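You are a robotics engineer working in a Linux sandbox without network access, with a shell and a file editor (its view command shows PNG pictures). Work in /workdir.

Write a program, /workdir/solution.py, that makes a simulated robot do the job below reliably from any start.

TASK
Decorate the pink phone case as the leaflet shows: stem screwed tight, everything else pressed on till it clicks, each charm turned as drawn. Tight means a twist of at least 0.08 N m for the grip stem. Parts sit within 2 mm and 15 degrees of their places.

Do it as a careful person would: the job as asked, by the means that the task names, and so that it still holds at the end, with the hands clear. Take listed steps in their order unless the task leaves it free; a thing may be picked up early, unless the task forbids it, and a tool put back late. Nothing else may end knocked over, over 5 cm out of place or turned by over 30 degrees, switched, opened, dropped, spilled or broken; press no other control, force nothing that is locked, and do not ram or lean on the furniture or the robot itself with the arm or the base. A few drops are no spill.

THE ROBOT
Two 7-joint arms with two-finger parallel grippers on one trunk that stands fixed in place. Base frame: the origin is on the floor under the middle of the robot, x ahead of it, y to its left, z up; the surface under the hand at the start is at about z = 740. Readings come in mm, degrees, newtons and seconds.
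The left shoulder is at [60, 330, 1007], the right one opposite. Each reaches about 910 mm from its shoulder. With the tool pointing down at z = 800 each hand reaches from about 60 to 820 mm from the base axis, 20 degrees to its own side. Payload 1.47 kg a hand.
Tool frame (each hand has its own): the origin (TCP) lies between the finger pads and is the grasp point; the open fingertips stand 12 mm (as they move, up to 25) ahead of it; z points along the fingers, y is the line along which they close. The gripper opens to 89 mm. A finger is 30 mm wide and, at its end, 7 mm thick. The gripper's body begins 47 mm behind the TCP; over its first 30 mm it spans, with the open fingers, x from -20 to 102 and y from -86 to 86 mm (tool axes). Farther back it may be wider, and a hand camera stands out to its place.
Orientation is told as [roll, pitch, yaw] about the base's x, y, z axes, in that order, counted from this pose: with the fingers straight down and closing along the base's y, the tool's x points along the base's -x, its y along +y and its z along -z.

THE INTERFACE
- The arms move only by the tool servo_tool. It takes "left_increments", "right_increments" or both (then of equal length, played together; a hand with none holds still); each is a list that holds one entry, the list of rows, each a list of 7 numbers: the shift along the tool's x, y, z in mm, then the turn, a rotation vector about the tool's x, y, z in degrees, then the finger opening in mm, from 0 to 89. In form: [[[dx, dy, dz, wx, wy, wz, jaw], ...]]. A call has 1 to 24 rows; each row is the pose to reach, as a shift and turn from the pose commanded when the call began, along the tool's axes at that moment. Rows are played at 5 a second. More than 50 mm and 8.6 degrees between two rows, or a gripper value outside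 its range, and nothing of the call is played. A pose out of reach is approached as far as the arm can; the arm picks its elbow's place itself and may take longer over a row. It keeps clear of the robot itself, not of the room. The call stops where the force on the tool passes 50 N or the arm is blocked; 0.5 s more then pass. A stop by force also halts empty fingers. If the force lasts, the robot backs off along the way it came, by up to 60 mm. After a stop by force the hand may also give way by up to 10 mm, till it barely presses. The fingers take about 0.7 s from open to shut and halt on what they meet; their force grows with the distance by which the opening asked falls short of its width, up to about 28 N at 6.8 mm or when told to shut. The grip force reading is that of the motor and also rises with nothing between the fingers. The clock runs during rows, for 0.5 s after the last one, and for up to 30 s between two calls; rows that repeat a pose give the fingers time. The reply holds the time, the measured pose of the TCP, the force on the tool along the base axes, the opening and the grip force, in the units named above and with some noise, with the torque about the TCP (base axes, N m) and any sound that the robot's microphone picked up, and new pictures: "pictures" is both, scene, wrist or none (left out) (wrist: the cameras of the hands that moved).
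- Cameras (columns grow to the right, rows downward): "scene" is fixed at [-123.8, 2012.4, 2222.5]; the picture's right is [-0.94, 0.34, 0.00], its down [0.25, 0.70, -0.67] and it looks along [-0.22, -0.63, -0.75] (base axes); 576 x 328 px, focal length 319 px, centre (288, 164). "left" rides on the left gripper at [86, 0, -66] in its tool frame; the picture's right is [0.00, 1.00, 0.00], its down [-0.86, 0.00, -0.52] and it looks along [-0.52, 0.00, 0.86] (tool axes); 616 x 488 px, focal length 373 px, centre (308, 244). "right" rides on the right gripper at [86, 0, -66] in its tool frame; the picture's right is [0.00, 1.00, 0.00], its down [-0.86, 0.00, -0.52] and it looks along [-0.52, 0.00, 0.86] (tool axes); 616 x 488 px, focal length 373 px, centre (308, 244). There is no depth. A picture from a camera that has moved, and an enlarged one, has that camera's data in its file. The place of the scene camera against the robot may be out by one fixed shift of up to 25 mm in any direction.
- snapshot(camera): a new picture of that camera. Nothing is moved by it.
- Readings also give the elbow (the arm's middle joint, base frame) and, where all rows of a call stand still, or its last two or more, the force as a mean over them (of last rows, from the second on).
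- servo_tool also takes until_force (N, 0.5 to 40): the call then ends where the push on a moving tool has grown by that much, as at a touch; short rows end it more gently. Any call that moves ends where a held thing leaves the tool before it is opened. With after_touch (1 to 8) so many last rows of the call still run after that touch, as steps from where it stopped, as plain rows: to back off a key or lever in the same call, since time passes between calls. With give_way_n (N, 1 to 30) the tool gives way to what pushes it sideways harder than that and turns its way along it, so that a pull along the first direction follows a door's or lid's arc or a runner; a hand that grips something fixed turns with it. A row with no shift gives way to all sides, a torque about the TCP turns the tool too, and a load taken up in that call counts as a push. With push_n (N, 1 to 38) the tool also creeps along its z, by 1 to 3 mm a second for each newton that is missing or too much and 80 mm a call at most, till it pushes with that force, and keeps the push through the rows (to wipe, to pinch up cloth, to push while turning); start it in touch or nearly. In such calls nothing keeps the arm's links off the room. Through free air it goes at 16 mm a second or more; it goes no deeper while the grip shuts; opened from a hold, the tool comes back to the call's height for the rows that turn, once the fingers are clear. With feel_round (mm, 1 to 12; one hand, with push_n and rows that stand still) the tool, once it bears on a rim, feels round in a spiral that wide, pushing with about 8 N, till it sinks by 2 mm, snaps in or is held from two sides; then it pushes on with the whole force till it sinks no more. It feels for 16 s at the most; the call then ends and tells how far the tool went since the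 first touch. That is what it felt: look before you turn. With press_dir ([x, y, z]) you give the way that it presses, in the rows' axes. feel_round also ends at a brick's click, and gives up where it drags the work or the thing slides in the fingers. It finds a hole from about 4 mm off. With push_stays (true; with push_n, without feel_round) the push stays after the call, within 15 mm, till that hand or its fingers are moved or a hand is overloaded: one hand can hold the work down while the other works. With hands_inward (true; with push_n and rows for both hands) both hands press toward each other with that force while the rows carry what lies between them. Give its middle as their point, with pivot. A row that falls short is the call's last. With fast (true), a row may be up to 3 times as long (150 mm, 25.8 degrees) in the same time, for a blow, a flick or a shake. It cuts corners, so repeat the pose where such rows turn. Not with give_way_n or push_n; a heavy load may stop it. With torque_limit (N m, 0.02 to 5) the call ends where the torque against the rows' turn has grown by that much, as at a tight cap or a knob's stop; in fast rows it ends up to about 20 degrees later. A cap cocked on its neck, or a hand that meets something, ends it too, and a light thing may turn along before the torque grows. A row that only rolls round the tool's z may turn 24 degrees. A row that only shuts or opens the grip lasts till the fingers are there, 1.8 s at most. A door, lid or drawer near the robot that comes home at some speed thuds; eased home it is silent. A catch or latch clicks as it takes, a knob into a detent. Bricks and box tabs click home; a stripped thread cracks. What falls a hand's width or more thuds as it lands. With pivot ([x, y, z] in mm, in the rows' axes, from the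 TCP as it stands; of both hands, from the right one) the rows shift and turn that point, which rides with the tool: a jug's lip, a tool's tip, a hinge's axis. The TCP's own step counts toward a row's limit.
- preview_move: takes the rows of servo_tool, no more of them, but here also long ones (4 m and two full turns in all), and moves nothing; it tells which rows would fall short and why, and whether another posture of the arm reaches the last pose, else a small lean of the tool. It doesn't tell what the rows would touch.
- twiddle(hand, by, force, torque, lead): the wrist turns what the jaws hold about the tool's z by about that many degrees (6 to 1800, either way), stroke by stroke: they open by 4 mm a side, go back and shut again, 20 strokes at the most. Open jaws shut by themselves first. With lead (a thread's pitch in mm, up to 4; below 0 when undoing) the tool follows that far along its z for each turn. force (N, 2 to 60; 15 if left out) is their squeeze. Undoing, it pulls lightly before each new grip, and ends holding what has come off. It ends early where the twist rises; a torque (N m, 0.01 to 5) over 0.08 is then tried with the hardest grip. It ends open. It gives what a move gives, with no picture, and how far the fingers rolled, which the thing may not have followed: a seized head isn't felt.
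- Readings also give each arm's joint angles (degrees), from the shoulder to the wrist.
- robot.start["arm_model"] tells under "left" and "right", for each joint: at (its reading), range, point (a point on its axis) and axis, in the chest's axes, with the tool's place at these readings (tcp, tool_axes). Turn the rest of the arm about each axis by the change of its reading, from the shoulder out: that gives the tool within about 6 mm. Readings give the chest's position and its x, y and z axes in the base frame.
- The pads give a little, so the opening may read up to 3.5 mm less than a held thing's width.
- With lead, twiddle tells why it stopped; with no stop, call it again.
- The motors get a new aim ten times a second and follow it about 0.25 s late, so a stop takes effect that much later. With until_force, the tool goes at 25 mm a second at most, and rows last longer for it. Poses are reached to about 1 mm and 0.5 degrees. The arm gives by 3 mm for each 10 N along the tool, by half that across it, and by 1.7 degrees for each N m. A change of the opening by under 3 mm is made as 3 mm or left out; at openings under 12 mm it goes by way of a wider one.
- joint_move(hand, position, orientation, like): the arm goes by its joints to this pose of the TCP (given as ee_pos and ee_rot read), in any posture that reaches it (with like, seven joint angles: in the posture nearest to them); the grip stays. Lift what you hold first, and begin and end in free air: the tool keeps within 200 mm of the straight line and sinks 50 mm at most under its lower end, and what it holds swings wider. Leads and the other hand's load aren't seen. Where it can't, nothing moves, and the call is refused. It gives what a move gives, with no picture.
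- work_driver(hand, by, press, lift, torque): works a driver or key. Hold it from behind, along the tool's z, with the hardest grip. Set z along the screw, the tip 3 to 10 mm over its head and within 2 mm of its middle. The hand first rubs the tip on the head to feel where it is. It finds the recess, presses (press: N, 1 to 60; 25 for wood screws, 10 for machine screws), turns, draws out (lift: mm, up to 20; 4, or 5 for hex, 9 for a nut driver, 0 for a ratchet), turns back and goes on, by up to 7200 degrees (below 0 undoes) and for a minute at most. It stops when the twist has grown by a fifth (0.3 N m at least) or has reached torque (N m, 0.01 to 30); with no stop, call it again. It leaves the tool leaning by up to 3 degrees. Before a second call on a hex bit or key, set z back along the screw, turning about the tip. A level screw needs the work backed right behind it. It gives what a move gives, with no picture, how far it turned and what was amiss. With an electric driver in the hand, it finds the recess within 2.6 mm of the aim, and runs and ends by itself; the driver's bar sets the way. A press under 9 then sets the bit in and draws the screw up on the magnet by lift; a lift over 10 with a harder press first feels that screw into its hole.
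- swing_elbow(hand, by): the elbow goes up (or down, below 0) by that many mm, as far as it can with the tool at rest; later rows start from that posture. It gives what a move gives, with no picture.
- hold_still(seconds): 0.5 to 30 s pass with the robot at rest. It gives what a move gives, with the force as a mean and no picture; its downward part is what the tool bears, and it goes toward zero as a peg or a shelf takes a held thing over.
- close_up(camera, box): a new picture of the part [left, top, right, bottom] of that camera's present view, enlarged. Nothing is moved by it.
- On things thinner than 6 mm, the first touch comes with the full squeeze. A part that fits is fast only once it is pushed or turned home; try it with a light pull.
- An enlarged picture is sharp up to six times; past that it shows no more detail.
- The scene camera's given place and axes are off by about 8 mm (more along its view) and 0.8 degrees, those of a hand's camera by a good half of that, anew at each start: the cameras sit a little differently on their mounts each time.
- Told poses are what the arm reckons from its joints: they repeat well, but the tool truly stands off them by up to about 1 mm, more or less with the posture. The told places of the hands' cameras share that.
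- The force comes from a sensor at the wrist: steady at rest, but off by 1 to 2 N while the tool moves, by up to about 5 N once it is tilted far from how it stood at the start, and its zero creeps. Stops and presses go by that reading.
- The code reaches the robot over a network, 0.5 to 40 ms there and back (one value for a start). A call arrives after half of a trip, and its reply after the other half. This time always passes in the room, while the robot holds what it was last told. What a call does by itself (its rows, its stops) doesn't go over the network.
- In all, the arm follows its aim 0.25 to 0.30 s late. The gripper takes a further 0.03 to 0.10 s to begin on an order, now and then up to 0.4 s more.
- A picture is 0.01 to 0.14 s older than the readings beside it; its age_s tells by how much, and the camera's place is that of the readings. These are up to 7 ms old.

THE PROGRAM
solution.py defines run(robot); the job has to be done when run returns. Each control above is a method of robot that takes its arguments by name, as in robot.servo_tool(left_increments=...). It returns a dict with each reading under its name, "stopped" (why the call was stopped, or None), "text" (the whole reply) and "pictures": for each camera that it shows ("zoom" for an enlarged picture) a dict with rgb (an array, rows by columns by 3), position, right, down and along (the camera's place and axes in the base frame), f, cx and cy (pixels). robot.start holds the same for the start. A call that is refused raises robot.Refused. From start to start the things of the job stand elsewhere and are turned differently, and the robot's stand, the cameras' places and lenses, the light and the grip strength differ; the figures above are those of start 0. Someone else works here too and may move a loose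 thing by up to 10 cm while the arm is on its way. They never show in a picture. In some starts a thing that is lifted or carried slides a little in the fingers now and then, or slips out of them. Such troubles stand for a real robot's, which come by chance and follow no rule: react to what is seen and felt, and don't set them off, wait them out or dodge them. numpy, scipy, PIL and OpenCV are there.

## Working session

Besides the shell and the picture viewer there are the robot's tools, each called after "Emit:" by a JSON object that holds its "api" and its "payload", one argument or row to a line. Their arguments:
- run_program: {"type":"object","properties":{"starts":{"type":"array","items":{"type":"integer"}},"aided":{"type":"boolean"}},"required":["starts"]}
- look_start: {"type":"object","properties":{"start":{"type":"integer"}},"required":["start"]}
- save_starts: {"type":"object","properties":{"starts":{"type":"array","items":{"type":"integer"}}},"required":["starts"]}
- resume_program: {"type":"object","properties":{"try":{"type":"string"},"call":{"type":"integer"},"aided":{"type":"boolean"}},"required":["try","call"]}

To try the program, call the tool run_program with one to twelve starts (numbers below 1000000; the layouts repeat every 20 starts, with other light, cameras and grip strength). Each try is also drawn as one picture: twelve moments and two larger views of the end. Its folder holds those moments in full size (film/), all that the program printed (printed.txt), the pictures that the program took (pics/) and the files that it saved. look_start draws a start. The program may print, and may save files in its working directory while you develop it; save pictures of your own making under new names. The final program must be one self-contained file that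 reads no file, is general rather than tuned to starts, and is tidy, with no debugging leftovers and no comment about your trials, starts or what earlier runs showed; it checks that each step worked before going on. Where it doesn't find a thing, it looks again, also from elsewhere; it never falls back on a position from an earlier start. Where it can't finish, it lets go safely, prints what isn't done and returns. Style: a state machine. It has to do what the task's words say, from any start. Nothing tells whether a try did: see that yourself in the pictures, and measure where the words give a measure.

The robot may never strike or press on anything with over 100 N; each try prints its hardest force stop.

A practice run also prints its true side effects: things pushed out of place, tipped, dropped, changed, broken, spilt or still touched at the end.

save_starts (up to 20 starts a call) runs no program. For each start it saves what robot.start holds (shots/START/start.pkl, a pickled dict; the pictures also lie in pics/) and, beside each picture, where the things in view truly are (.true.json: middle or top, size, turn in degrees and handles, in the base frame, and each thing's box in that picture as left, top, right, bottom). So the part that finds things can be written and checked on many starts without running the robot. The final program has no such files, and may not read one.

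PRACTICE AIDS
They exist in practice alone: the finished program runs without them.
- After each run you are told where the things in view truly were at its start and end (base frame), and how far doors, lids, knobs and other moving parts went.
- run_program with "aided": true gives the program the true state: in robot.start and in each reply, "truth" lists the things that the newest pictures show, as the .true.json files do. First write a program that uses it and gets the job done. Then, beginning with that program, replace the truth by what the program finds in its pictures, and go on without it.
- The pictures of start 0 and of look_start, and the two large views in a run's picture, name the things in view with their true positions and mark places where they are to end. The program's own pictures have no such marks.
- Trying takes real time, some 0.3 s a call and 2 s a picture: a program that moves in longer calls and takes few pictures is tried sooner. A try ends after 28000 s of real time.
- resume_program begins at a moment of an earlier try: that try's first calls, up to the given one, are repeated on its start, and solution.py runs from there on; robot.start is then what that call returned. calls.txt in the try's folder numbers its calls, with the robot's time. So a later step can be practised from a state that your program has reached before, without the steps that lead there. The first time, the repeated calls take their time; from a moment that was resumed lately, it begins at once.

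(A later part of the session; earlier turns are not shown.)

```bash
cd /workdir; python dev/sum.py 031 | cut -c1-200
```

```text
##### 031_start15

44.7 stem: T2 r(gaug,0,0,0) !!DROPPED v104 RECOVER
69.3 stem: T52 T125 T2 r(gaug,0,0,0) =>z776 y-58 T0
223.2 guard: T0 r(gaug,0,0,-4) !!DROPPED v113 RECOVER
248.3 guard: T0 r(gaug,0,0,-0) =>z770 y91 T0
308.4 round: T1 l(gaug,0,0,0) !!DROPPED v123 RECOVER
341.2 round: T0 l(gaug,0,0,0) =>z771 y-88 T0
399.1 star: T0 l(gaug,90,0,-0) !!DROPPED v103 RECOVER
427.6 star: T179 l(hand,15,180,-1) HAND_OVER =>z771 y-89 T0
538.9 heart: T0 r(gaug,90,0,0) !!DROPPED v70 RECOVER
566.9 heart: T178 r(hand,120,180,-0) HAND_OVER =>z771 y-90 T0
665.7 square: T0 l(gaug,0,0,-4) !!DROPPED v61 RECOVER
690.8 square: T89 r(set_,180,75,-1) SET_DOWN
731.5 square: T33 l(gaug,0,0,-10) =>z771 y-91 T0
783.6 triangle: T1 r(gaug,-90,0,-0) !!DROPPED v116 RECOVER
812.7 triangle: T90 r(set_,-180,85,13) SET_DOWN
870.1 triangle: T40 l(set_,177,41,-13) SET_DOWN
914.4 triangle: T40 r(set_,64,40,-7) SET_DOWN
960.2 triangle: T1 r(gaug,-90,0,-0) =>z771 y30 T0
1012.9 hexagon: T1 l(gaug,90,0,-0) !!DROPPED v69 RECOVER
1048.7 hexagon: T89 l(set_,180,90,-12) SET_DOWN
1089.8 hexagon: T30 l(gaug,90,30,11) =>z771 y-30 T0
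1130.4 diamond: T1 r(gaug,-36,0,0) !!DROPPED v58 RECOVER
1163.1 diamond: T178 r(hand,165,180,-8) HAND_OVER =>z771 y-91 T0
1257.7 disc: T0 r(gaug,0,0,0) !!DROPPED v91 RECOVER
1290.3 disc: T127 T77 r(set_,-176,49,-0) SET_DOWN
1365.9 disc: T0 r(gaug,0,0,0) =>z787 y7 T0 FINISH !!The case is decorated.
##### 031_start18

45.5 stem: T2 r(gaug,0,0,0) !!DROPPED v106 RECOVER
71.2 stem: T33 T125 r(set_,132,126,0) SET_DOWN
129.3 stem: T179 l(hand,90,180,0) HAND_OVER !!it is no longer where it was RECOVER HAND_OVER !!it is no longer where it was RECOVER HAND_OVER !!it is no longer where it was RECOVER PUT_ASIDE SET_DOWN
253.4 stem: T179 l(hand,90,180,0) HAND_OVER !!it is no longer where it was RECOVER HAND_OVER !!it is no longer where it was RECOVER HAND_OVER !!it is no longer where it was RECOVER PUT_ASIDE SET_DOWN
375.8 stem: T179 l(hand,90,180,0) HAND_OVER !!it is no longer where it was RECOVER HAND_OVER !!it is no longer where it was RECOVER HAND_OVER !!it is no longer where it was RECOVER PUT_ASIDE SET_DOWN
498.5 stem: T179 l(hand,90,180,0) HAND_OVER !!it is no longer where it was RECOVER HAND_OVER !!it is no longer where it was RECOVER HAND_OVER !!it is no longer where it was RECOVER PUT_ASIDE SET_DOWN
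619.1 stem: T179 l(hand,90,180,0) HAND_OVER !!it is no longer where it was RECOVER HAND_OVER !!it is no longer where it was RECOVER HAND_OVER !!it is no longer where it was RECOVER PUT_ASIDE SET_DOWN
730.4 stem: T179 l(hand,90,180,0) HAND_OVER !!it is no longer where it was RECOVER HAND_OVER !!it is no longer where it was RECOVER HAND_OVER !!it is no longer where it was RECOVER PUT_ASIDE SET_DOWN
851.2 stem: FINISH !!stem, guard, round, star, heart, square, triangle, hexagon, diamond, disc
##### 031_start3

43.1 stem: T2 l(gaug,0,0,0) !!DROPPED v57 RECOVER
77.0 stem: T125 l(set_,37,145,-0) SET_DOWN
119.9 stem: T179 r(hand,90,180,0) !!it is no longer where it was RECOVER
151.3 stem: T179 l(hand,90,180,0) HAND_OVER !!it is no longer where it was RECOVER HAND_OVER !!it is no longer where it was RECOVER HAND_OVER !!it is no longer where it was RECOVER PUT_ASIDE SET_DOWN
285.8 stem: T178 r(hand,90,180,0) HAND_OVER !!it is no longer where it was RECOVER HAND_OVER !!it is no longer where it was RECOVER HAND_OVER !!it is no longer where it was RECOVER PUT_ASIDE SET_DOWN
415.2 stem: T178 r(hand,90,180,0) HAND_OVER !!it is no longer where it was RECOVER HAND_OVER !!it is no longer where it was RECOVER HAND_OVER !!it is no longer where it was RECOVER PUT_ASIDE SET_DOWN
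552.8 stem: T179 l(hand,90,180,0) HAND_OVER =>z776 y-71 T0
711.9 guard: T0 l(gaug,0,0,-0) !!DROPPED v73 RECOVER
746.7 guard: T32 r(set_,-88,32,1) SET_DOWN !!it slipped out of the fingers RECOVER
799.6 guard: T0 l(gaug,0,0,-0) =>z770 y-90 T0
856.5 round: T0 l(gaug,0,0,0) !!DROPPED v67 RECOVER
883.8 round: T28 l(gaug,0,0,-10) =>z771 y97 T0
953.3 star: T0 l(gaug,90,0,-0) !!DROPPED v112 RECOVER
979.2 star: T72 T89 l(set_,-142,90,-1) SET_DOWN
1035.2 star: T27 l(gaug,90,10,4) !!stopped in row 4 (left hand): the held thing left the tool; the commanded pose is now the measured one RECOVER
1062.4 star: T90 r(set_,-142,90,-0) SET_DOWN
1122.2 star: T27 l(gaug,-90,10,-4) =>z771 y-162 T0
1173.6 heart: T1 l(gaug,-90,0,-0) !!DROPPED v91 RECOVER
1215.5 heart: T30 r(gaug,0,0,7) =>z772 y-92 T0 TAMP =>z771 y-92 T0
1300.5 square: T1 l(gaug,0,0,-7) !!DROPPED v95 RECOVER
1332.8 square: T31 r(set_,3,40,6) SET_DOWN
1395.7 square: T32 l(gaug,0,0,10) =>z771 y-180 T0
1447.6 triangle: T1 l(gaug,90,0,0) !!DROPPED v63 RECOVER
1484.5 triangle: T90 r(set_,18,100,-2) SET_DOWN
1527.7 triangle: T179 l(hand,0,180,-3) HAND_OVER =>z771 y30 T0
1611.2 hexagon: T1 l(gaug,90,0,-0) !!DROPPED v93 RECOVER
1647.6 hexagon: T179 l(hand,30,180,0) HAND_OVER =>z771 y-90 T0
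1738.4 diamond: T2 r(gaug,-36,0,0) !!DROPPED v123 RECOVER
1765.2 diamond: T89 l(set_,54,116,17) SET_DOWN
1832.1 diamond: T179 r(hand,15,180,0) HAND_OVER =>z771 y-90 T0
1924.5 disc: T0 l(gaug,0,0,0) !!DROPPED v85 RECOVER
1949.5 disc: T176 T157 T139 r(set_,75,140,-4) SET_DOWN
2048.7 disc: T179 l(hand,90,180,0) HAND_OVER =>z787 y-144 T0 FINISH !!The case is decorated.
##### 031_start9

46.1 stem: T2 r(gaug,0,0,0) !!DROPPED v119 RECOVER
74.9 stem: T128 l(set_,-76,138,1) !!stopped in row 20 (left hand): the held thing left the tool; the commanded pose is now the measured one RECOVER **thud
141.7 stem: T55 T127 T121 T1 T124 T123 !!it is nowhere to be seen RECOVER
272.1 stem: T4 T123 T122 T127 T124 T1 T124 T121 !!it is nowhere to be seen RECOVER
410.1 stem: T54 T126 T123 T127 T121 T1 T124 T123 !!it is nowhere to be seen RECOVER
545.5 stem: T6 T124 T120 T127 T121 T3 T123 T122 !!it is nowhere to be seen RECOVER
676.9 stem: T5 T123 T120 T127 T121 T0 T123 T121 T21 !!it is nowhere to be seen RECOVER
808.4 stem: T55 T126 T121 T126 T121 T1 T124 T124 !!it is nowhere to be seen RECOVER
935.3 stem: T55 T127 T121 T126 T121 T2 T124 T123 !!it is nowhere to be seen RECOVER
1062.7 stem: T55 T127 T121 T126 T121 T1 T124 T122 !!it is nowhere to be seen RECOVER
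1193.7 stem: T2 T123 T121 T126 T121 T1 T123 T121 !!it is nowhere to be seen RECOVER
1328.0 stem: T54 T126 T121 T126 T122 T3 T124 T121 !!it is nowhere to be seen RECOVER
1457.7 stem: FINISH !!stem, guard, round, star, heart, square, triangle, hexagon, diamond, disc
```

```bash
cd /workdir; ls; wc -l src/*
```

```text
__pycache__
bak
build.sh
dev
pics
runs
shots
solution.py
src
start0
tmp
   10 src/00_head.py
   75 src/10_geom.py
  237 src/20_arm.py
  104 src/30_case.py
  124 src/40_parts.py
  199 src/50_fit.py
  167 src/60_bench.py
  164 src/70_plan.py
  535 src/80_job.py
 1615 total
```

```bash
cd /workdir; cat src/00_head.py src/10_geom.py src/20_arm.py src/30_case.py src/40_parts.py
```

```text
import functools
import math
import re

import cv2
import numpy as np
from scipy.optimize import least_squares
from scipy.spatial.transform import Rotation


# ---------------------------------------------------------------- geometry

UP = np.array([0.0, 0.0, 1.0])
TOOL_DOWN = np.diag([-1.0, 1.0, -1.0])


def unit(v):
    v = np.asarray(v, float)
    return v / np.maximum(np.linalg.norm(v, axis=-1, keepdims=True), 1e-9)


def turn(vector):
    """The rotation by a rotation vector in degrees."""
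    return cv2.Rodrigues(np.radians(np.asarray(vector, float)))[0]


def turn_of(R):
    return Rotation.from_matrix(R).as_rotvec(degrees=True)


def spin(angle):
    c, s = math.cos(math.radians(angle)), math.sin(math.radians(angle))
    return np.array([[c, -s, 0.0], [s, c, 0.0], [0.0, 0.0, 1.0]])


def angle_between(a, b):
    return math.degrees(math.acos(min(1.0, max(-1.0, float(unit(a) @ unit(b))))))


def swing(a, b):
    """The shortest rotation that takes direction a to direction b."""
    axis = np.cross(a, b)
    if np.linalg.norm(axis) < 1e-7:
        axis = np.cross(a, [1.0, 0.0, 0.0] if abs(unit(a)[0]) < 0.9 else [0.0, 1.0, 0.0])
    return turn(unit(axis) * angle_between(a, b))


def heading(v):
    return math.degrees(math.atan2(v[1], v[0]))


def wrap(angle, period=360.0):
    return (angle + period / 2) % period - period / 2


def tool_axes(yaw, lean=0.0, roll=0.0):
    """Fingers down, turned by yaw; a positive lean raises the camera's side, and a roll one of the fingers."""
    return spin(yaw) @ TOOL_DOWN @ turn([roll, lean, 0])


class Pose:
    """A rigid frame: axes R and origin p."""

    def __init__(self, R, p):
        self.R, self.p = np.array(R, float), np.array(p, float)

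    def __matmul__(self, other):
        return Pose(self.R @ other.R, self.R @ other.p + self.p)

    def __call__(self, points):
        return np.asarray(points, float) @ self.R.T + self.p

    @property
    def inverse(self):
        return Pose(self.R.T, -self.R.T @ self.p)

    @property
    def tilt(self):
        return angle_between(self.R[:, 2], UP)

    def shifted(self, shift):
        return Pose(self.R, self.p + shift)

    def raised(self, height):
        return Pose(self.R, self.p + height * UP)
# ---------------------------------------------------------------- hands and cameras

CAMERA_MOUNT = Pose(np.array([[0, 1, 0], [-0.85622, 0, -0.51661], [-0.51661, 0, 0.85622]]).T, [86.4, 0, -66.1])
WIDE_OPEN = 89.0
UPPER_ARM, FOREARM, WRIST_OFFSET, WRIST = 297.0, 351.0, 76.0, 246.8
FOREARM_CRANK = math.radians(12.8)
ARM_LENGTH = 647.0


def fingertip(gap):
    """How far the fingertips stand ahead of the TCP at this opening."""
    return float(np.interp(gap, [0, 12, 20, 30, 40, 60, 89], [24.2, 25.1, 25.2, 24.7, 23.9, 21.0, 12.2]))


class Trouble(Exception):
    """A step did not work out; the state machine decides what comes next."""


class View:
    """A picture with the pose of the tool that carried its camera."""

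    def __init__(self, picture, tool, mount, gains=(1.0, 1.0, 1.0)):
        self.rgb = np.ascontiguousarray(picture["rgb"])
        self.gains = np.array(gains, np.float32)
        self.f = float(picture["f"])
        self.centre = np.array([picture["cx"] - 0.5, picture["cy"] - 0.5])
        self.size = np.array(self.rgb.shape[1::-1])
        self.tool = tool
        self.camera = tool @ mount

    def project(self, points, camera=None):
        camera = camera or self.camera
        local = (np.asarray(points, float) - camera.p) @ camera.R
        return self.centre + self.f * local[..., :2] / np.maximum(local[..., 2:], 1.0)

    def rays(self, pixels):
        flat = (np.asarray(pixels, float) - self.centre) / self.f
        return np.concatenate([flat, np.ones(flat.shape[:-1] + (1,))], -1) @ self.camera.R.T

    def on_level(self, pixels, z):
        rays = self.rays(pixels)
        return self.camera.p + rays * (z - self.camera.p[2]) / np.minimum(rays[..., 2:], -0.02)

    def scale(self, point):
        """Pixels per mm at this point."""
        return self.f / max((np.asarray(point) - self.camera.p) @ self.camera.R[:, 2], 1.0)

    def shows(self, pixels, margin=0):
        return np.all((pixels >= margin) & (pixels <= self.size - 1 - margin), axis=-1)

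    def colours(self, blur):
        """The picture, white-balanced and smoothed, from 0 to about 1."""
        return cv2.GaussianBlur(self.rgb * self.gains / 255, (0, 0), blur)

    def sample(self, image, points):
        """The image's values at a grid of points in the room."""
        pixels = self.project(points).astype(np.float32)
        return cv2.remap(image, pixels[..., 0], pixels[..., 1], cv2.INTER_LINEAR, borderMode=cv2.BORDER_REPLICATE)


class Hand:
    """One arm with its gripper and camera."""

    def __init__(self, robot, side, latest, sounds):
        self.robot, self.side, self.latest, self.sounds = robot, side, latest, sounds
        self.sign = 1 if side == "left" else -1
        self.shoulder = np.array(robot.start["chest position"]) + robot.start["arm_model"][side]["point"][0]
        self.lens = robot.start["pictures"][side]
        self.mount, self.gains, self.case = CAMERA_MOUNT, np.ones(3), None
        self.jaw, self.command, self.weight = WIDE_OPEN, self.pose, 1
        self.held, self.parked = None, False

    def read(self, name):
        return self.latest[f"{self.side}_{name}"]

    def note(self, reply):
        self.latest.update({"stopped": None, **reply})
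        self.sounds.update(re.findall(r"\w+", " ".join(re.findall(r"heard:(.*)", reply["text"]))))
        return reply

    @property
    def pose(self):
        R = Rotation.from_euler("xyz", self.read("ee_rot"), degrees=True).as_matrix()
        return Pose(R @ TOOL_DOWN, self.read("ee_pos"))

    @property
    def force(self):
        return np.array(self.read("contact_force"))

    @property
    def gap(self):
        return float(self.read("finger_gap"))

    @property
    def holding(self):
        return self.held is not None and self.gap > 2.5

    def posture(self, pose):
        """With the elbow up: the distance from shoulder to wrist, how far the last joint is wound (0 to 360),
        and the sine of the wrist's bend."""
        along = pose.R[:, 2]
        forearm = arm = pose.p - WRIST * along - self.shoulder
        ahead = arm - (arm @ along) * along
        for _ in range(2):
            span = arm - math.copysign(WRIST_OFFSET, forearm @ ahead) * unit(forearm - (forearm @ along) * along)
            length = math.sqrt(span @ span)
            droop = FOREARM_CRANK + math.acos(min(1.0, (length ** 2 + FOREARM ** 2 - UPPER_ARM ** 2) / (2 * length * FOREARM)))
            forearm = math.cos(droop) * span / length + math.sin(droop) * unit(span * span[2] - length ** 2 * UP)
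        x, y, _ = forearm @ pose.R
        return length, heading([-x, -y]) % 360, math.copysign(math.hypot(x, y), forearm @ ahead)

    def winding(self, pose):
        return self.posture(pose)[1]

    def reaches(self, pose):
        length, winding, bend = self.posture(pose)
        return 200 < length < ARM_LENGTH - 5 and 22 < winding < 338 and bend > 0.2

    def play(self, rows, **options):
        """Plays rows of (shift, turn, opening) and returns the reply."""
        rows = [[float(x) for x in (*shift, *vector, jaw)] for shift, vector, jaw in rows]
        return self.note(self.robot.servo_tool(**{f"{self.side}_increments": [rows]}, pictures="none", **options))

    def track(self, afresh=False):
        """Draws the estimate of the commanded pose toward the reading, which scatters round it."""
        miss = self.pose.p - self.command.p
        self.weight = 1 if afresh or np.linalg.norm(miss) > 2.5 else min(self.weight + 1, 4)
        self.command = Pose(turn(turn_of(self.pose.R @ self.command.R.T) / self.weight) @ self.command.R,
                            self.command.p + miss / self.weight)

    def path(self, start, goal, step):
        """Poses from start to goal that turn the way round that the last joint allows."""
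        leans, yaws = [], []
        for pose in (start, goal):
            lean = swing(-UP, pose.R[:, 2])
            about = heading(pose.p - self.shoulder) + self.winding(pose)
            leans.append(turn_of(lean))
            yaws.append(about + wrap(heading(-(lean.T @ pose.R)[:, 0]) - about))
        angle = math.hypot(yaws[1] - yaws[0], np.linalg.norm(leans[1] - leans[0]))
        count = max(1, math.ceil(np.linalg.norm(goal.p - start.p) / step), math.ceil(angle / 7.5))
        return [Pose(turn(leans[0] + s * (leans[1] - leans[0])) @ tool_axes(yaws[0] + s * (yaws[1] - yaws[0])),
                     start.p + s * (goal.p - start.p)) for s in np.arange(1, count + 1) / count]

    def follow(self, poses, **options):
        """Goes through the poses. Returns why it was stopped, or None."""
        for first in range(0, len(poses), 23):
            leg, back = poses[first:first + 23], self.command.inverse
            rows = [(back(pose.p), turn_of(back.R @ pose.R), self.jaw) for pose in leg]
            reply = self.play(rows + rows[-1:], **options)
            stopped = reply["stopped"] or ("out of reach" in reply["text"] and "the arm fell short")
            if stopped and "row's line" in stopped:
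                way = unit(leg[-1].p - self.command.p)
                self.command = Pose(self.command.R, self.command.p + way * (way @ (self.pose.p - self.command.p)))
            else:
                self.command = leg[-1]
                if stopped or np.linalg.norm(self.force) < 4:
                    self.track(afresh=bool(stopped))
            if stopped:
                return stopped
        return None

    def move(self, goal, step=40.0, **options):
        return self.follow(self.path(self.command, goal, step), **options)

    def settle(self, goal, within=0.55):
        """Takes out what is left of the way to the goal."""
        for _ in range(3):
            if np.linalg.norm(self.pose.p - goal.p) < within or self.move(goal):
                break

    def joint_move(self, pose, like):
        orientation = Rotation.from_matrix(pose.R @ TOOL_DOWN).as_euler("xyz", degrees=True)
        self.note(self.robot.joint_move(hand=self.side, position=pose.p.tolist(), orientation=orientation.tolist(), like=like))
        self.track(afresh=True)

    def relax(self):
        """Makes the tool's present pose the commanded one, which ends any push."""
        self.joint_move(self.pose, self.read("joint angles"))

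    def straighten(self, pose):
        """Goes to a pose high in free air, with the elbow straight up."""
        bearing, winding = heading(pose.p - self.shoulder), self.winding(pose)
        self.joint_move(pose, [-self.sign * bearing, -15, 0, 120, 0, 75, self.sign * (winding - 180)])

    def touch(self, goal):
        """Goes slowly to the goal. Tells whether it met something on the way."""
        return "row's line" in (self.move(goal, 1.2, until_force=3) or "")

    def press(self, force):
        """Presses straight down; the aim leans toward the shoulder, as the arm gives outward under load."""
        way = 0.5 * unit((self.shoulder - self.pose.p) * [1, 1, 0]) - UP
        if not self.move(self.command.shifted(min(force + 3, 30) * way), 1.47, until_force=force):
            self.relax()

    def push(self, force, turns=(0,) * 4, **options):
        """Keeps up a downward push while the tool turns by these angles about its z."""
        down = self.command.R.T @ -UP
        self.play([((0, 0, 0), (0, 0, angle), self.jaw) for angle in turns], push_n=force, press_dir=down.tolist(), **options)
        self.relax()

    def raise_elbow(self):
        """Keeps the elbow from swinging out into the room."""
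        sideways = unit(np.cross(UP, self.pose([0, 0, -WRIST]) - self.shoulder))
        if abs(sideways @ (self.read("elbow") - self.shoulder)) > 65:
            self.note(self.robot.swing_elbow(hand=self.side, by=200))
            self.track()

    def set_jaw(self, jaw):
        self.jaw = jaw
        return self.play([((0, 0, 0), (0, 0, 0), jaw)] * 3)

    def let_go(self, margin):
        self.held = None
        self.set_jaw(min(self.gap + 2 * margin, WIDE_OPEN))

    def withdraw(self, distance=12.0, height=28.0):
        """Backs off along the fingers, then rises. Returns why it was stopped, or None."""
        return (self.move(self.command.shifted(-distance * self.command.R[:, 2]), distance / 4, until_force=5)
                or self.move(self.command.raised(height), 10, until_force=8))

    def look(self):
        picture = self.note(self.robot.snapshot(camera=self.side))["pictures"][self.side]
        return View(picture, self.pose, self.mount, self.gains)

    def look_at(self, point, radius):
        """An enlarged picture of what lies within the radius of the point."""
        whole = View(self.lens, self.pose, self.mount)
        half = np.minimum(max(radius * whole.scale(point), 41) * whole.size / whole.size[1], whole.size / 2)
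        centre = np.clip(whole.project(point), half, whole.size - half)
        box = [int(round(x)) for x in (*(centre - half), *(centre + half))]
        picture = self.note(self.robot.close_up(camera=self.side, box=box))["pictures"]["zoom"]
        return View(picture, self.pose, self.mount, self.gains)

    def viewpoint(self, point, R, distance, below=-6.0, right=0.0):
        """The tool pose with axes R whose camera sees the point so many degrees below and right of its axis."""
        ray = self.mount.R @ unit([math.tan(math.radians(right)), math.tan(math.radians(below)), 1])
        return Pose(R, point - R @ (self.mount.p + distance * ray))


# ---------------------------------------------------------------- the case

TABLE_HEIGHT = 740.0
CASE_ABOVE_TABLE = 29.0
CASE_SIZE = np.array([81.0, 169.0])
CASE_PINK = np.array([200.0, 124.0, 148.0])
WINDOW = np.array([-19.4, 46.4, 0.0])
HOLES = {"star": (21, 65), "round": (21, 33), "stem": (0, -5), "triangle": (-25, -34),
         "square": (25, -34), "heart": (0, -52), "diamond": (-25, -70), "hexagon": (25, -70)}


def pink_pixels(view):
    red, green, blue = np.moveaxis(cv2.GaussianBlur(view.rgb, (0, 0), 0.8) + 1.0, -1, 0)
    return (red > 1.22 * green) & (red < 2.0 * green) & (blue > 0.93 * green) & (red > 1.08 * blue) & (red > 45)


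def outlines(mask):
    contours = cv2.findContours(mask.astype(np.uint8), cv2.RETR_EXTERNAL, cv2.CHAIN_APPROX_NONE)[0]
    return sorted((contour[:, 0] for contour in contours), key=cv2.contourArea, reverse=True)


def spot_case(view):
    """The rough pose of the case's face, if the whole of it is in view."""
    level = TABLE_HEIGHT + CASE_ABOVE_TABLE
    pink = pink_pixels(view)
    for outline in outlines(pink)[:4]:
        box = cv2.boxPoints(cv2.minAreaRect(view.on_level(outline, level)[:, :2].astype(np.float32)))
        short, long = sorted((box[1] - box[0], box[2] - box[1]), key=np.linalg.norm)
        if np.abs([np.linalg.norm(short), np.linalg.norm(long)] - CASE_SIZE - 4).max() > 14:
            continue
        for yaw in (heading(long) - 90, heading(long) + 90):
            case = Pose(spin(yaw), [*box.mean(0), level])
            probes = view.project(case([WINDOW, -WINDOW * [1, 0.4, 1]])).round().astype(int)
            if view.shows(probes).all() and list(pink[probes[:, 1], probes[:, 0]]) == [False, True]:
                return case
    return None


def spot_hole(view, point, slack, diameter=6.0):
    """The pixel at the middle of the dark hole near this point of the case, or None."""
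    scale = view.scale(point)
    reach = int((slack + diameter) * scale)
    corner = np.maximum(view.project(point).round().astype(int) - reach, 0)
    patch = view.rgb[corner[1]:corner[1] + 2 * reach, corner[0]:corner[0] + 2 * reach, 0].astype(np.float32)
    if min(patch.shape) < 8 or not view.shows(view.project(point)):
        return None
    width = int(1.6 * diameter * scale) | 1
    face = cv2.morphologyEx(cv2.GaussianBlur(patch, (0, 0), 0.3 * scale), cv2.MORPH_CLOSE, np.ones((width, width)))
    shade = patch / (face + 1)
    best = None
    for outline in outlines(cv2.GaussianBlur(shade, (0, 0), 0.15 * scale) < 0.66):
        if len(outline) < 10 or outline.min() == 0 or (outline.max(0) >= np.array(patch.shape[::-1]) - 1).any():
            continue
        inside = cv2.fillConvexPoly(np.zeros(patch.shape, np.uint8), cv2.convexHull(outline), 1)
        rim = view.on_level(outline + corner, point[2])[:, :2]
        radii = np.linalg.norm(rim - rim.mean(0), axis=1) + 0.5 / scale
        if abs(2 * radii.mean() / diameter - 1) > 0.22 or radii.std() > 0.12 * radii.mean():
            continue
        dark = np.percentile(shade[inside > 0], 75)
        weight = np.clip((0.92 - shade) / max(0.92 - dark, 0.2), 0, 1) * cv2.dilate(inside, np.ones((5, 5)))
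        rows, columns = np.indices(patch.shape)
        pixel = corner + np.array([(columns * weight).sum(), (rows * weight).sum()]) / weight.sum()
        miss = np.linalg.norm(view.on_level(pixel, point[2]) - point)
        if miss < slack and (best is None or miss < best[0]):
            best = miss, pixel


def spot_holes(view, case, slack, names=HOLES):
    """Pairs of a hole's place on the case and its pixel."""
    found = [(np.array([*HOLES[name], 0.0]), 8.6 if name == "stem" else 6.0) for name in names]
    found = [(place, spot_hole(view, case(place), slack, diameter)) for place, diameter in found]
    return [(place, pixel) for place, pixel in found if pixel is not None]


def calibrate(sightings, case):
    """Fits the camera's mount and the case's pose to (view, holes) pairs; also gives the error in pixels."""
    def unpack(x):
        return CAMERA_MOUNT @ Pose(turn(x[:3]), x[3:6]), Pose(spin(x[6]) @ case.R, case.p + x[7:10])

    def errors(x):
        mount, fitted = unpack(x)
        rows = []
        for (view, holes), shift in zip(sightings, x[10:].reshape(-1, 3)):
            places, pixels = map(np.array, zip(*holes))
            rows.append(view.project(fitted(places) + shift, view.tool @ mount) - pixels)
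        return np.concatenate(rows).ravel()

    def residuals(x):
        priors = [x[:3] / 0.7, x[3:6] / 6.0, [(case.p[2] + x[9] - TABLE_HEIGHT - CASE_ABOVE_TABLE) / 1.0], x[10:] / 0.2]
        return np.concatenate([errors(x) / 0.25, *priors])

    x = least_squares(residuals, np.zeros(10 + 3 * len(sightings)), loss="soft_l1", f_scale=2.0).x
    return *unpack(x), float(np.median(np.abs(errors(x))))


def white_balance(view, case):
    """The gains that bring the case's face to its nominal colour."""
    grid = np.mgrid[-30:31:4, -70:71:4, 0:1].reshape(3, -1).T
    pixels = view.project(case(grid)).round().astype(int)
    columns, rows = pixels[view.shows(pixels)].T
    return CASE_PINK / np.median(view.rgb[rows, columns][pink_pixels(view)[rows, columns]], axis=0)


# ---------------------------------------------------------------- the parts

SOCKET_DEPTH = 4.5


def arc(radius, start, end, corners, centre=(0.0, 0.0)):
    angles = np.radians(np.linspace(start, end, corners))
    return centre + np.reshape(radius, (-1, 1)) * np.c_[np.cos(angles), np.sin(angles)]


def polygon(radius, corners=36, start=90.0, centre=(0.0, 0.0)):
    return arc(radius, start, start + 360 - 360 / corners, corners, centre)


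def rounded_box(width, length, radius):
    centres = np.array([(1, 1), (-1, 1), (-1, -1), (1, -1)]) * [width / 2 - radius, length / 2 - radius]
    return np.vstack([arc(radius, 90 * k, 90 * k + 90, 6, centre) for k, centre in enumerate(centres)])


def heart_outline():
    lobe = arc(4.7, -39, 150, 12, (4.3, 3.3))
    return np.vstack([[(0, -8.8)], lobe, [(0, 5.2)], lobe[::-1] * [-1, 1]])


class Shape:
    """A body of upright prisms (outline, bottom, top), less its hollows."""

    CELL = 0.25

    def __init__(self, prisms, hollows=()):
        self.pieces = [np.array([(*point, z) for point in outline for z in levels]) for outline, *levels in prisms]
        self.corners = np.vstack(self.pieces)
        self.low, high = self.corners.min(0) - 1, self.corners.max(0) + 1
        self.middle, self.radius = (self.low + high) / 2, np.linalg.norm(high - self.low - 2) / 2
        self.cells = np.zeros(np.ceil((high - self.low) / self.CELL).astype(int), bool)
        edges = []
        for solid, bodies in ((True, prisms), (False, hollows)):
            for outline, bottom, top in bodies:
                corners = np.round(((outline - self.low[:2]) / self.CELL - 0.5) * 16).astype(np.int32)
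                section = cv2.fillPoly(np.zeros(self.cells.shape[:2], np.uint8), [corners[:, ::-1].copy()], 1, shift=4)
                first, last = (round((z - self.low[2]) / self.CELL) for z in (bottom, top))
                self.cells[section > 0, first:last] = solid
                edges += self.trace(outline if solid else outline[::-1], bottom, top)
        self.points, self.tangents, self.first, self.second, self.lengths = map(np.array, zip(*edges))
        self.sharp = (self.first * self.second).sum(1) < 0.85
        self.bulk = self.low + (np.argwhere(self.cells[1::3, 1::3, 1::3]) * 3 + 1.5) * self.CELL

    @staticmethod
    def trace(outline, bottom, top):
        """Points along a prism's edges, each with its direction, its two faces' normals and its length."""
        def dots(a, b):
            count = max(1, round(np.linalg.norm(b - a) / 1.2))
            return [(a + (k + 0.5) / count * (b - a), unit(b - a), np.linalg.norm(b - a) / count) for k in range(count)]

        ring = np.c_[outline, np.zeros(len(outline))]
        normals = unit(np.cross(np.roll(ring, -1, 0) - ring, UP))
        edges = []
        for a, b, normal, before in zip(ring, np.roll(ring, -1, 0), normals, np.roll(normals, 1, 0)):
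            for start, end, other in ((a + top * UP, b + top * UP, UP), (a + bottom * UP, b + bottom * UP, -UP),
                                      (a + bottom * UP, a + top * UP, before)):
                edges += [(point, tangent, normal, other, length) for point, tangent, length in dots(start, end)]
        return edges

    def contains(self, points):
        index = np.clip(((points - self.low) / self.CELL).astype(int), 0, np.array(self.cells.shape) - 1)
        return self.cells[index[..., 0], index[..., 1], index[..., 2]]

    def visible(self, eye):
        """The edge points seen from the eye: places, directions across them, lengths, and which are outer edges."""
        rays = unit(eye - self.points)
        first, second = (self.first * rays).sum(1) > 0, (self.second * rays).sum(1) > 0
        keep = np.flatnonzero((first != second) | (first & self.sharp))
        rays, rim, bulge = rays[keep], (first != second)[keep], unit(self.first + self.second)[keep]
        across = unit(np.cross(self.tangents[keep], rays))
        across *= np.where((across * bulge).sum(1, keepdims=True) < 0, -1, 1)
        start = self.points[keep] + 0.45 * np.where(rim[:, None], across, bulge)
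        march = rays[:, None] * np.arange(0, 22, 0.8)[:, None]
        seen = ~self.contains(start[:, None] + march).any(1)
        outer = rim & ~self.contains(start[:, None] - march).any(1)
        return self.points[keep][seen], across[seen], self.lengths[keep][seen], outer[seen]


class Part:
    """A thing to fit. Its origin is under the middle of its head; y points to the top of the leaflet's drawing."""

    def __init__(self, name, shape, seat, symmetry, grips, stub, colour):
        self.name, self.shape, self.symmetry, self.grips, self.stub, self.colour = name, shape, symmetry, grips, stub, colour
        self.seat = np.array(seat, float)
        self.reach = -shape.corners[:, 2].min() or SOCKET_DEPTH
        self.height = shape.corners[:, 2].max()
        self.waist = shape.pieces[0][:, 2].mean()
        self.span = np.linalg.norm(shape.corners[:, :2], axis=1).max()
        self.footprint = shape.cells.any(2).sum() * shape.CELL ** 2

    def twins(self, pose, step=10):
        """The poses in which the part looks the same as in this one."""
        return [Pose(pose.R @ spin(angle), pose.p) for angle in np.arange(0, 360, 360 / self.symmetry if self.symmetry else step)]


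def charm(name, outline, symmetry, grips, colour):
    shape = Shape([(outline, 0.1, 7.9), (polygon(2.5, 16), -2.8, 0.1), (polygon(1.8, 12), -4, -2.8)])
    return Part(name, shape, (*HOLES[name], 0), symmetry, grips, (5.0, 0), colour)


def leaflet_parts():
    """The parts in the leaflet's order. Symmetry 0 is round; a grip is a heading along which the fingers may
    close on the head, and how far off their middle it may lie; a stub is what they can take from below: its width, and
    the level up to which they come; a colour is its hue, how far that may stray, and its least saturation."""
    stem = Shape([(polygon(12.75), 0, 8), (polygon(7.0, 28), 8, 18), (polygon(4.0, 16), -3, 0), (polygon(3.2, 16), -4, -3)])
    rails = [(rounded_box(2.4, 44, 0.5) + (x, 0), -4, 0) for x in (-11.5, 11.5)]
    guard = Shape([(rounded_box(31, 61, 6), 0, 5), *rails], [(polygon(7.6, 28, centre=(0, y)), 0, 5) for y in (-17.9, 0, 17.9)])
    disc = Shape([(polygon(17.0, 48), 0, 8), (polygon(15.5, 48), 8, 9.5)], [(polygon(7.25, 28), 0, SOCKET_DEPTH)])
    return [Part("stem", stem, (*HOLES["stem"], 0), 0, [(0, 10)], (8.0, 0), None),
            Part("guard", guard, WINDOW, 2, [(0, 10)], (25.4, 0), (43, 19, 0.45)),
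            charm("round", polygon(8.45), 0, [(0, 10)], (21, 11, 0.68)),
            charm("star", polygon(np.tile([10.4, 5.2], 5), 10), 5, [(90, 4)], (45, 11, 0.72)),
            charm("heart", heart_outline(), 1, [(90, 7), (0, 10)], (0, 12, 0.54)),
            charm("square", polygon(10.5, 4, 45), 4, [(0, 10)], (128, 35, 0.22)),
            charm("triangle", polygon(10.9, 3), 3, [(90, 10)], (272, 24, 0.42)),
            charm("hexagon", polygon(9.2, 6, 0), 6, [(90, 10)], (185, 22, 0.32)),
            charm("diamond", polygon([10.5, 7.5, 10.5, 7.5], 4), 2, [(35.5, 10), (-35.5, 10)], (224, 17, 0.45)),
            Part("disc", disc, (*HOLES["stem"], 13.5), 0, [(0, 10)], (34.0, 2), (268, 26, 0.24))]
```

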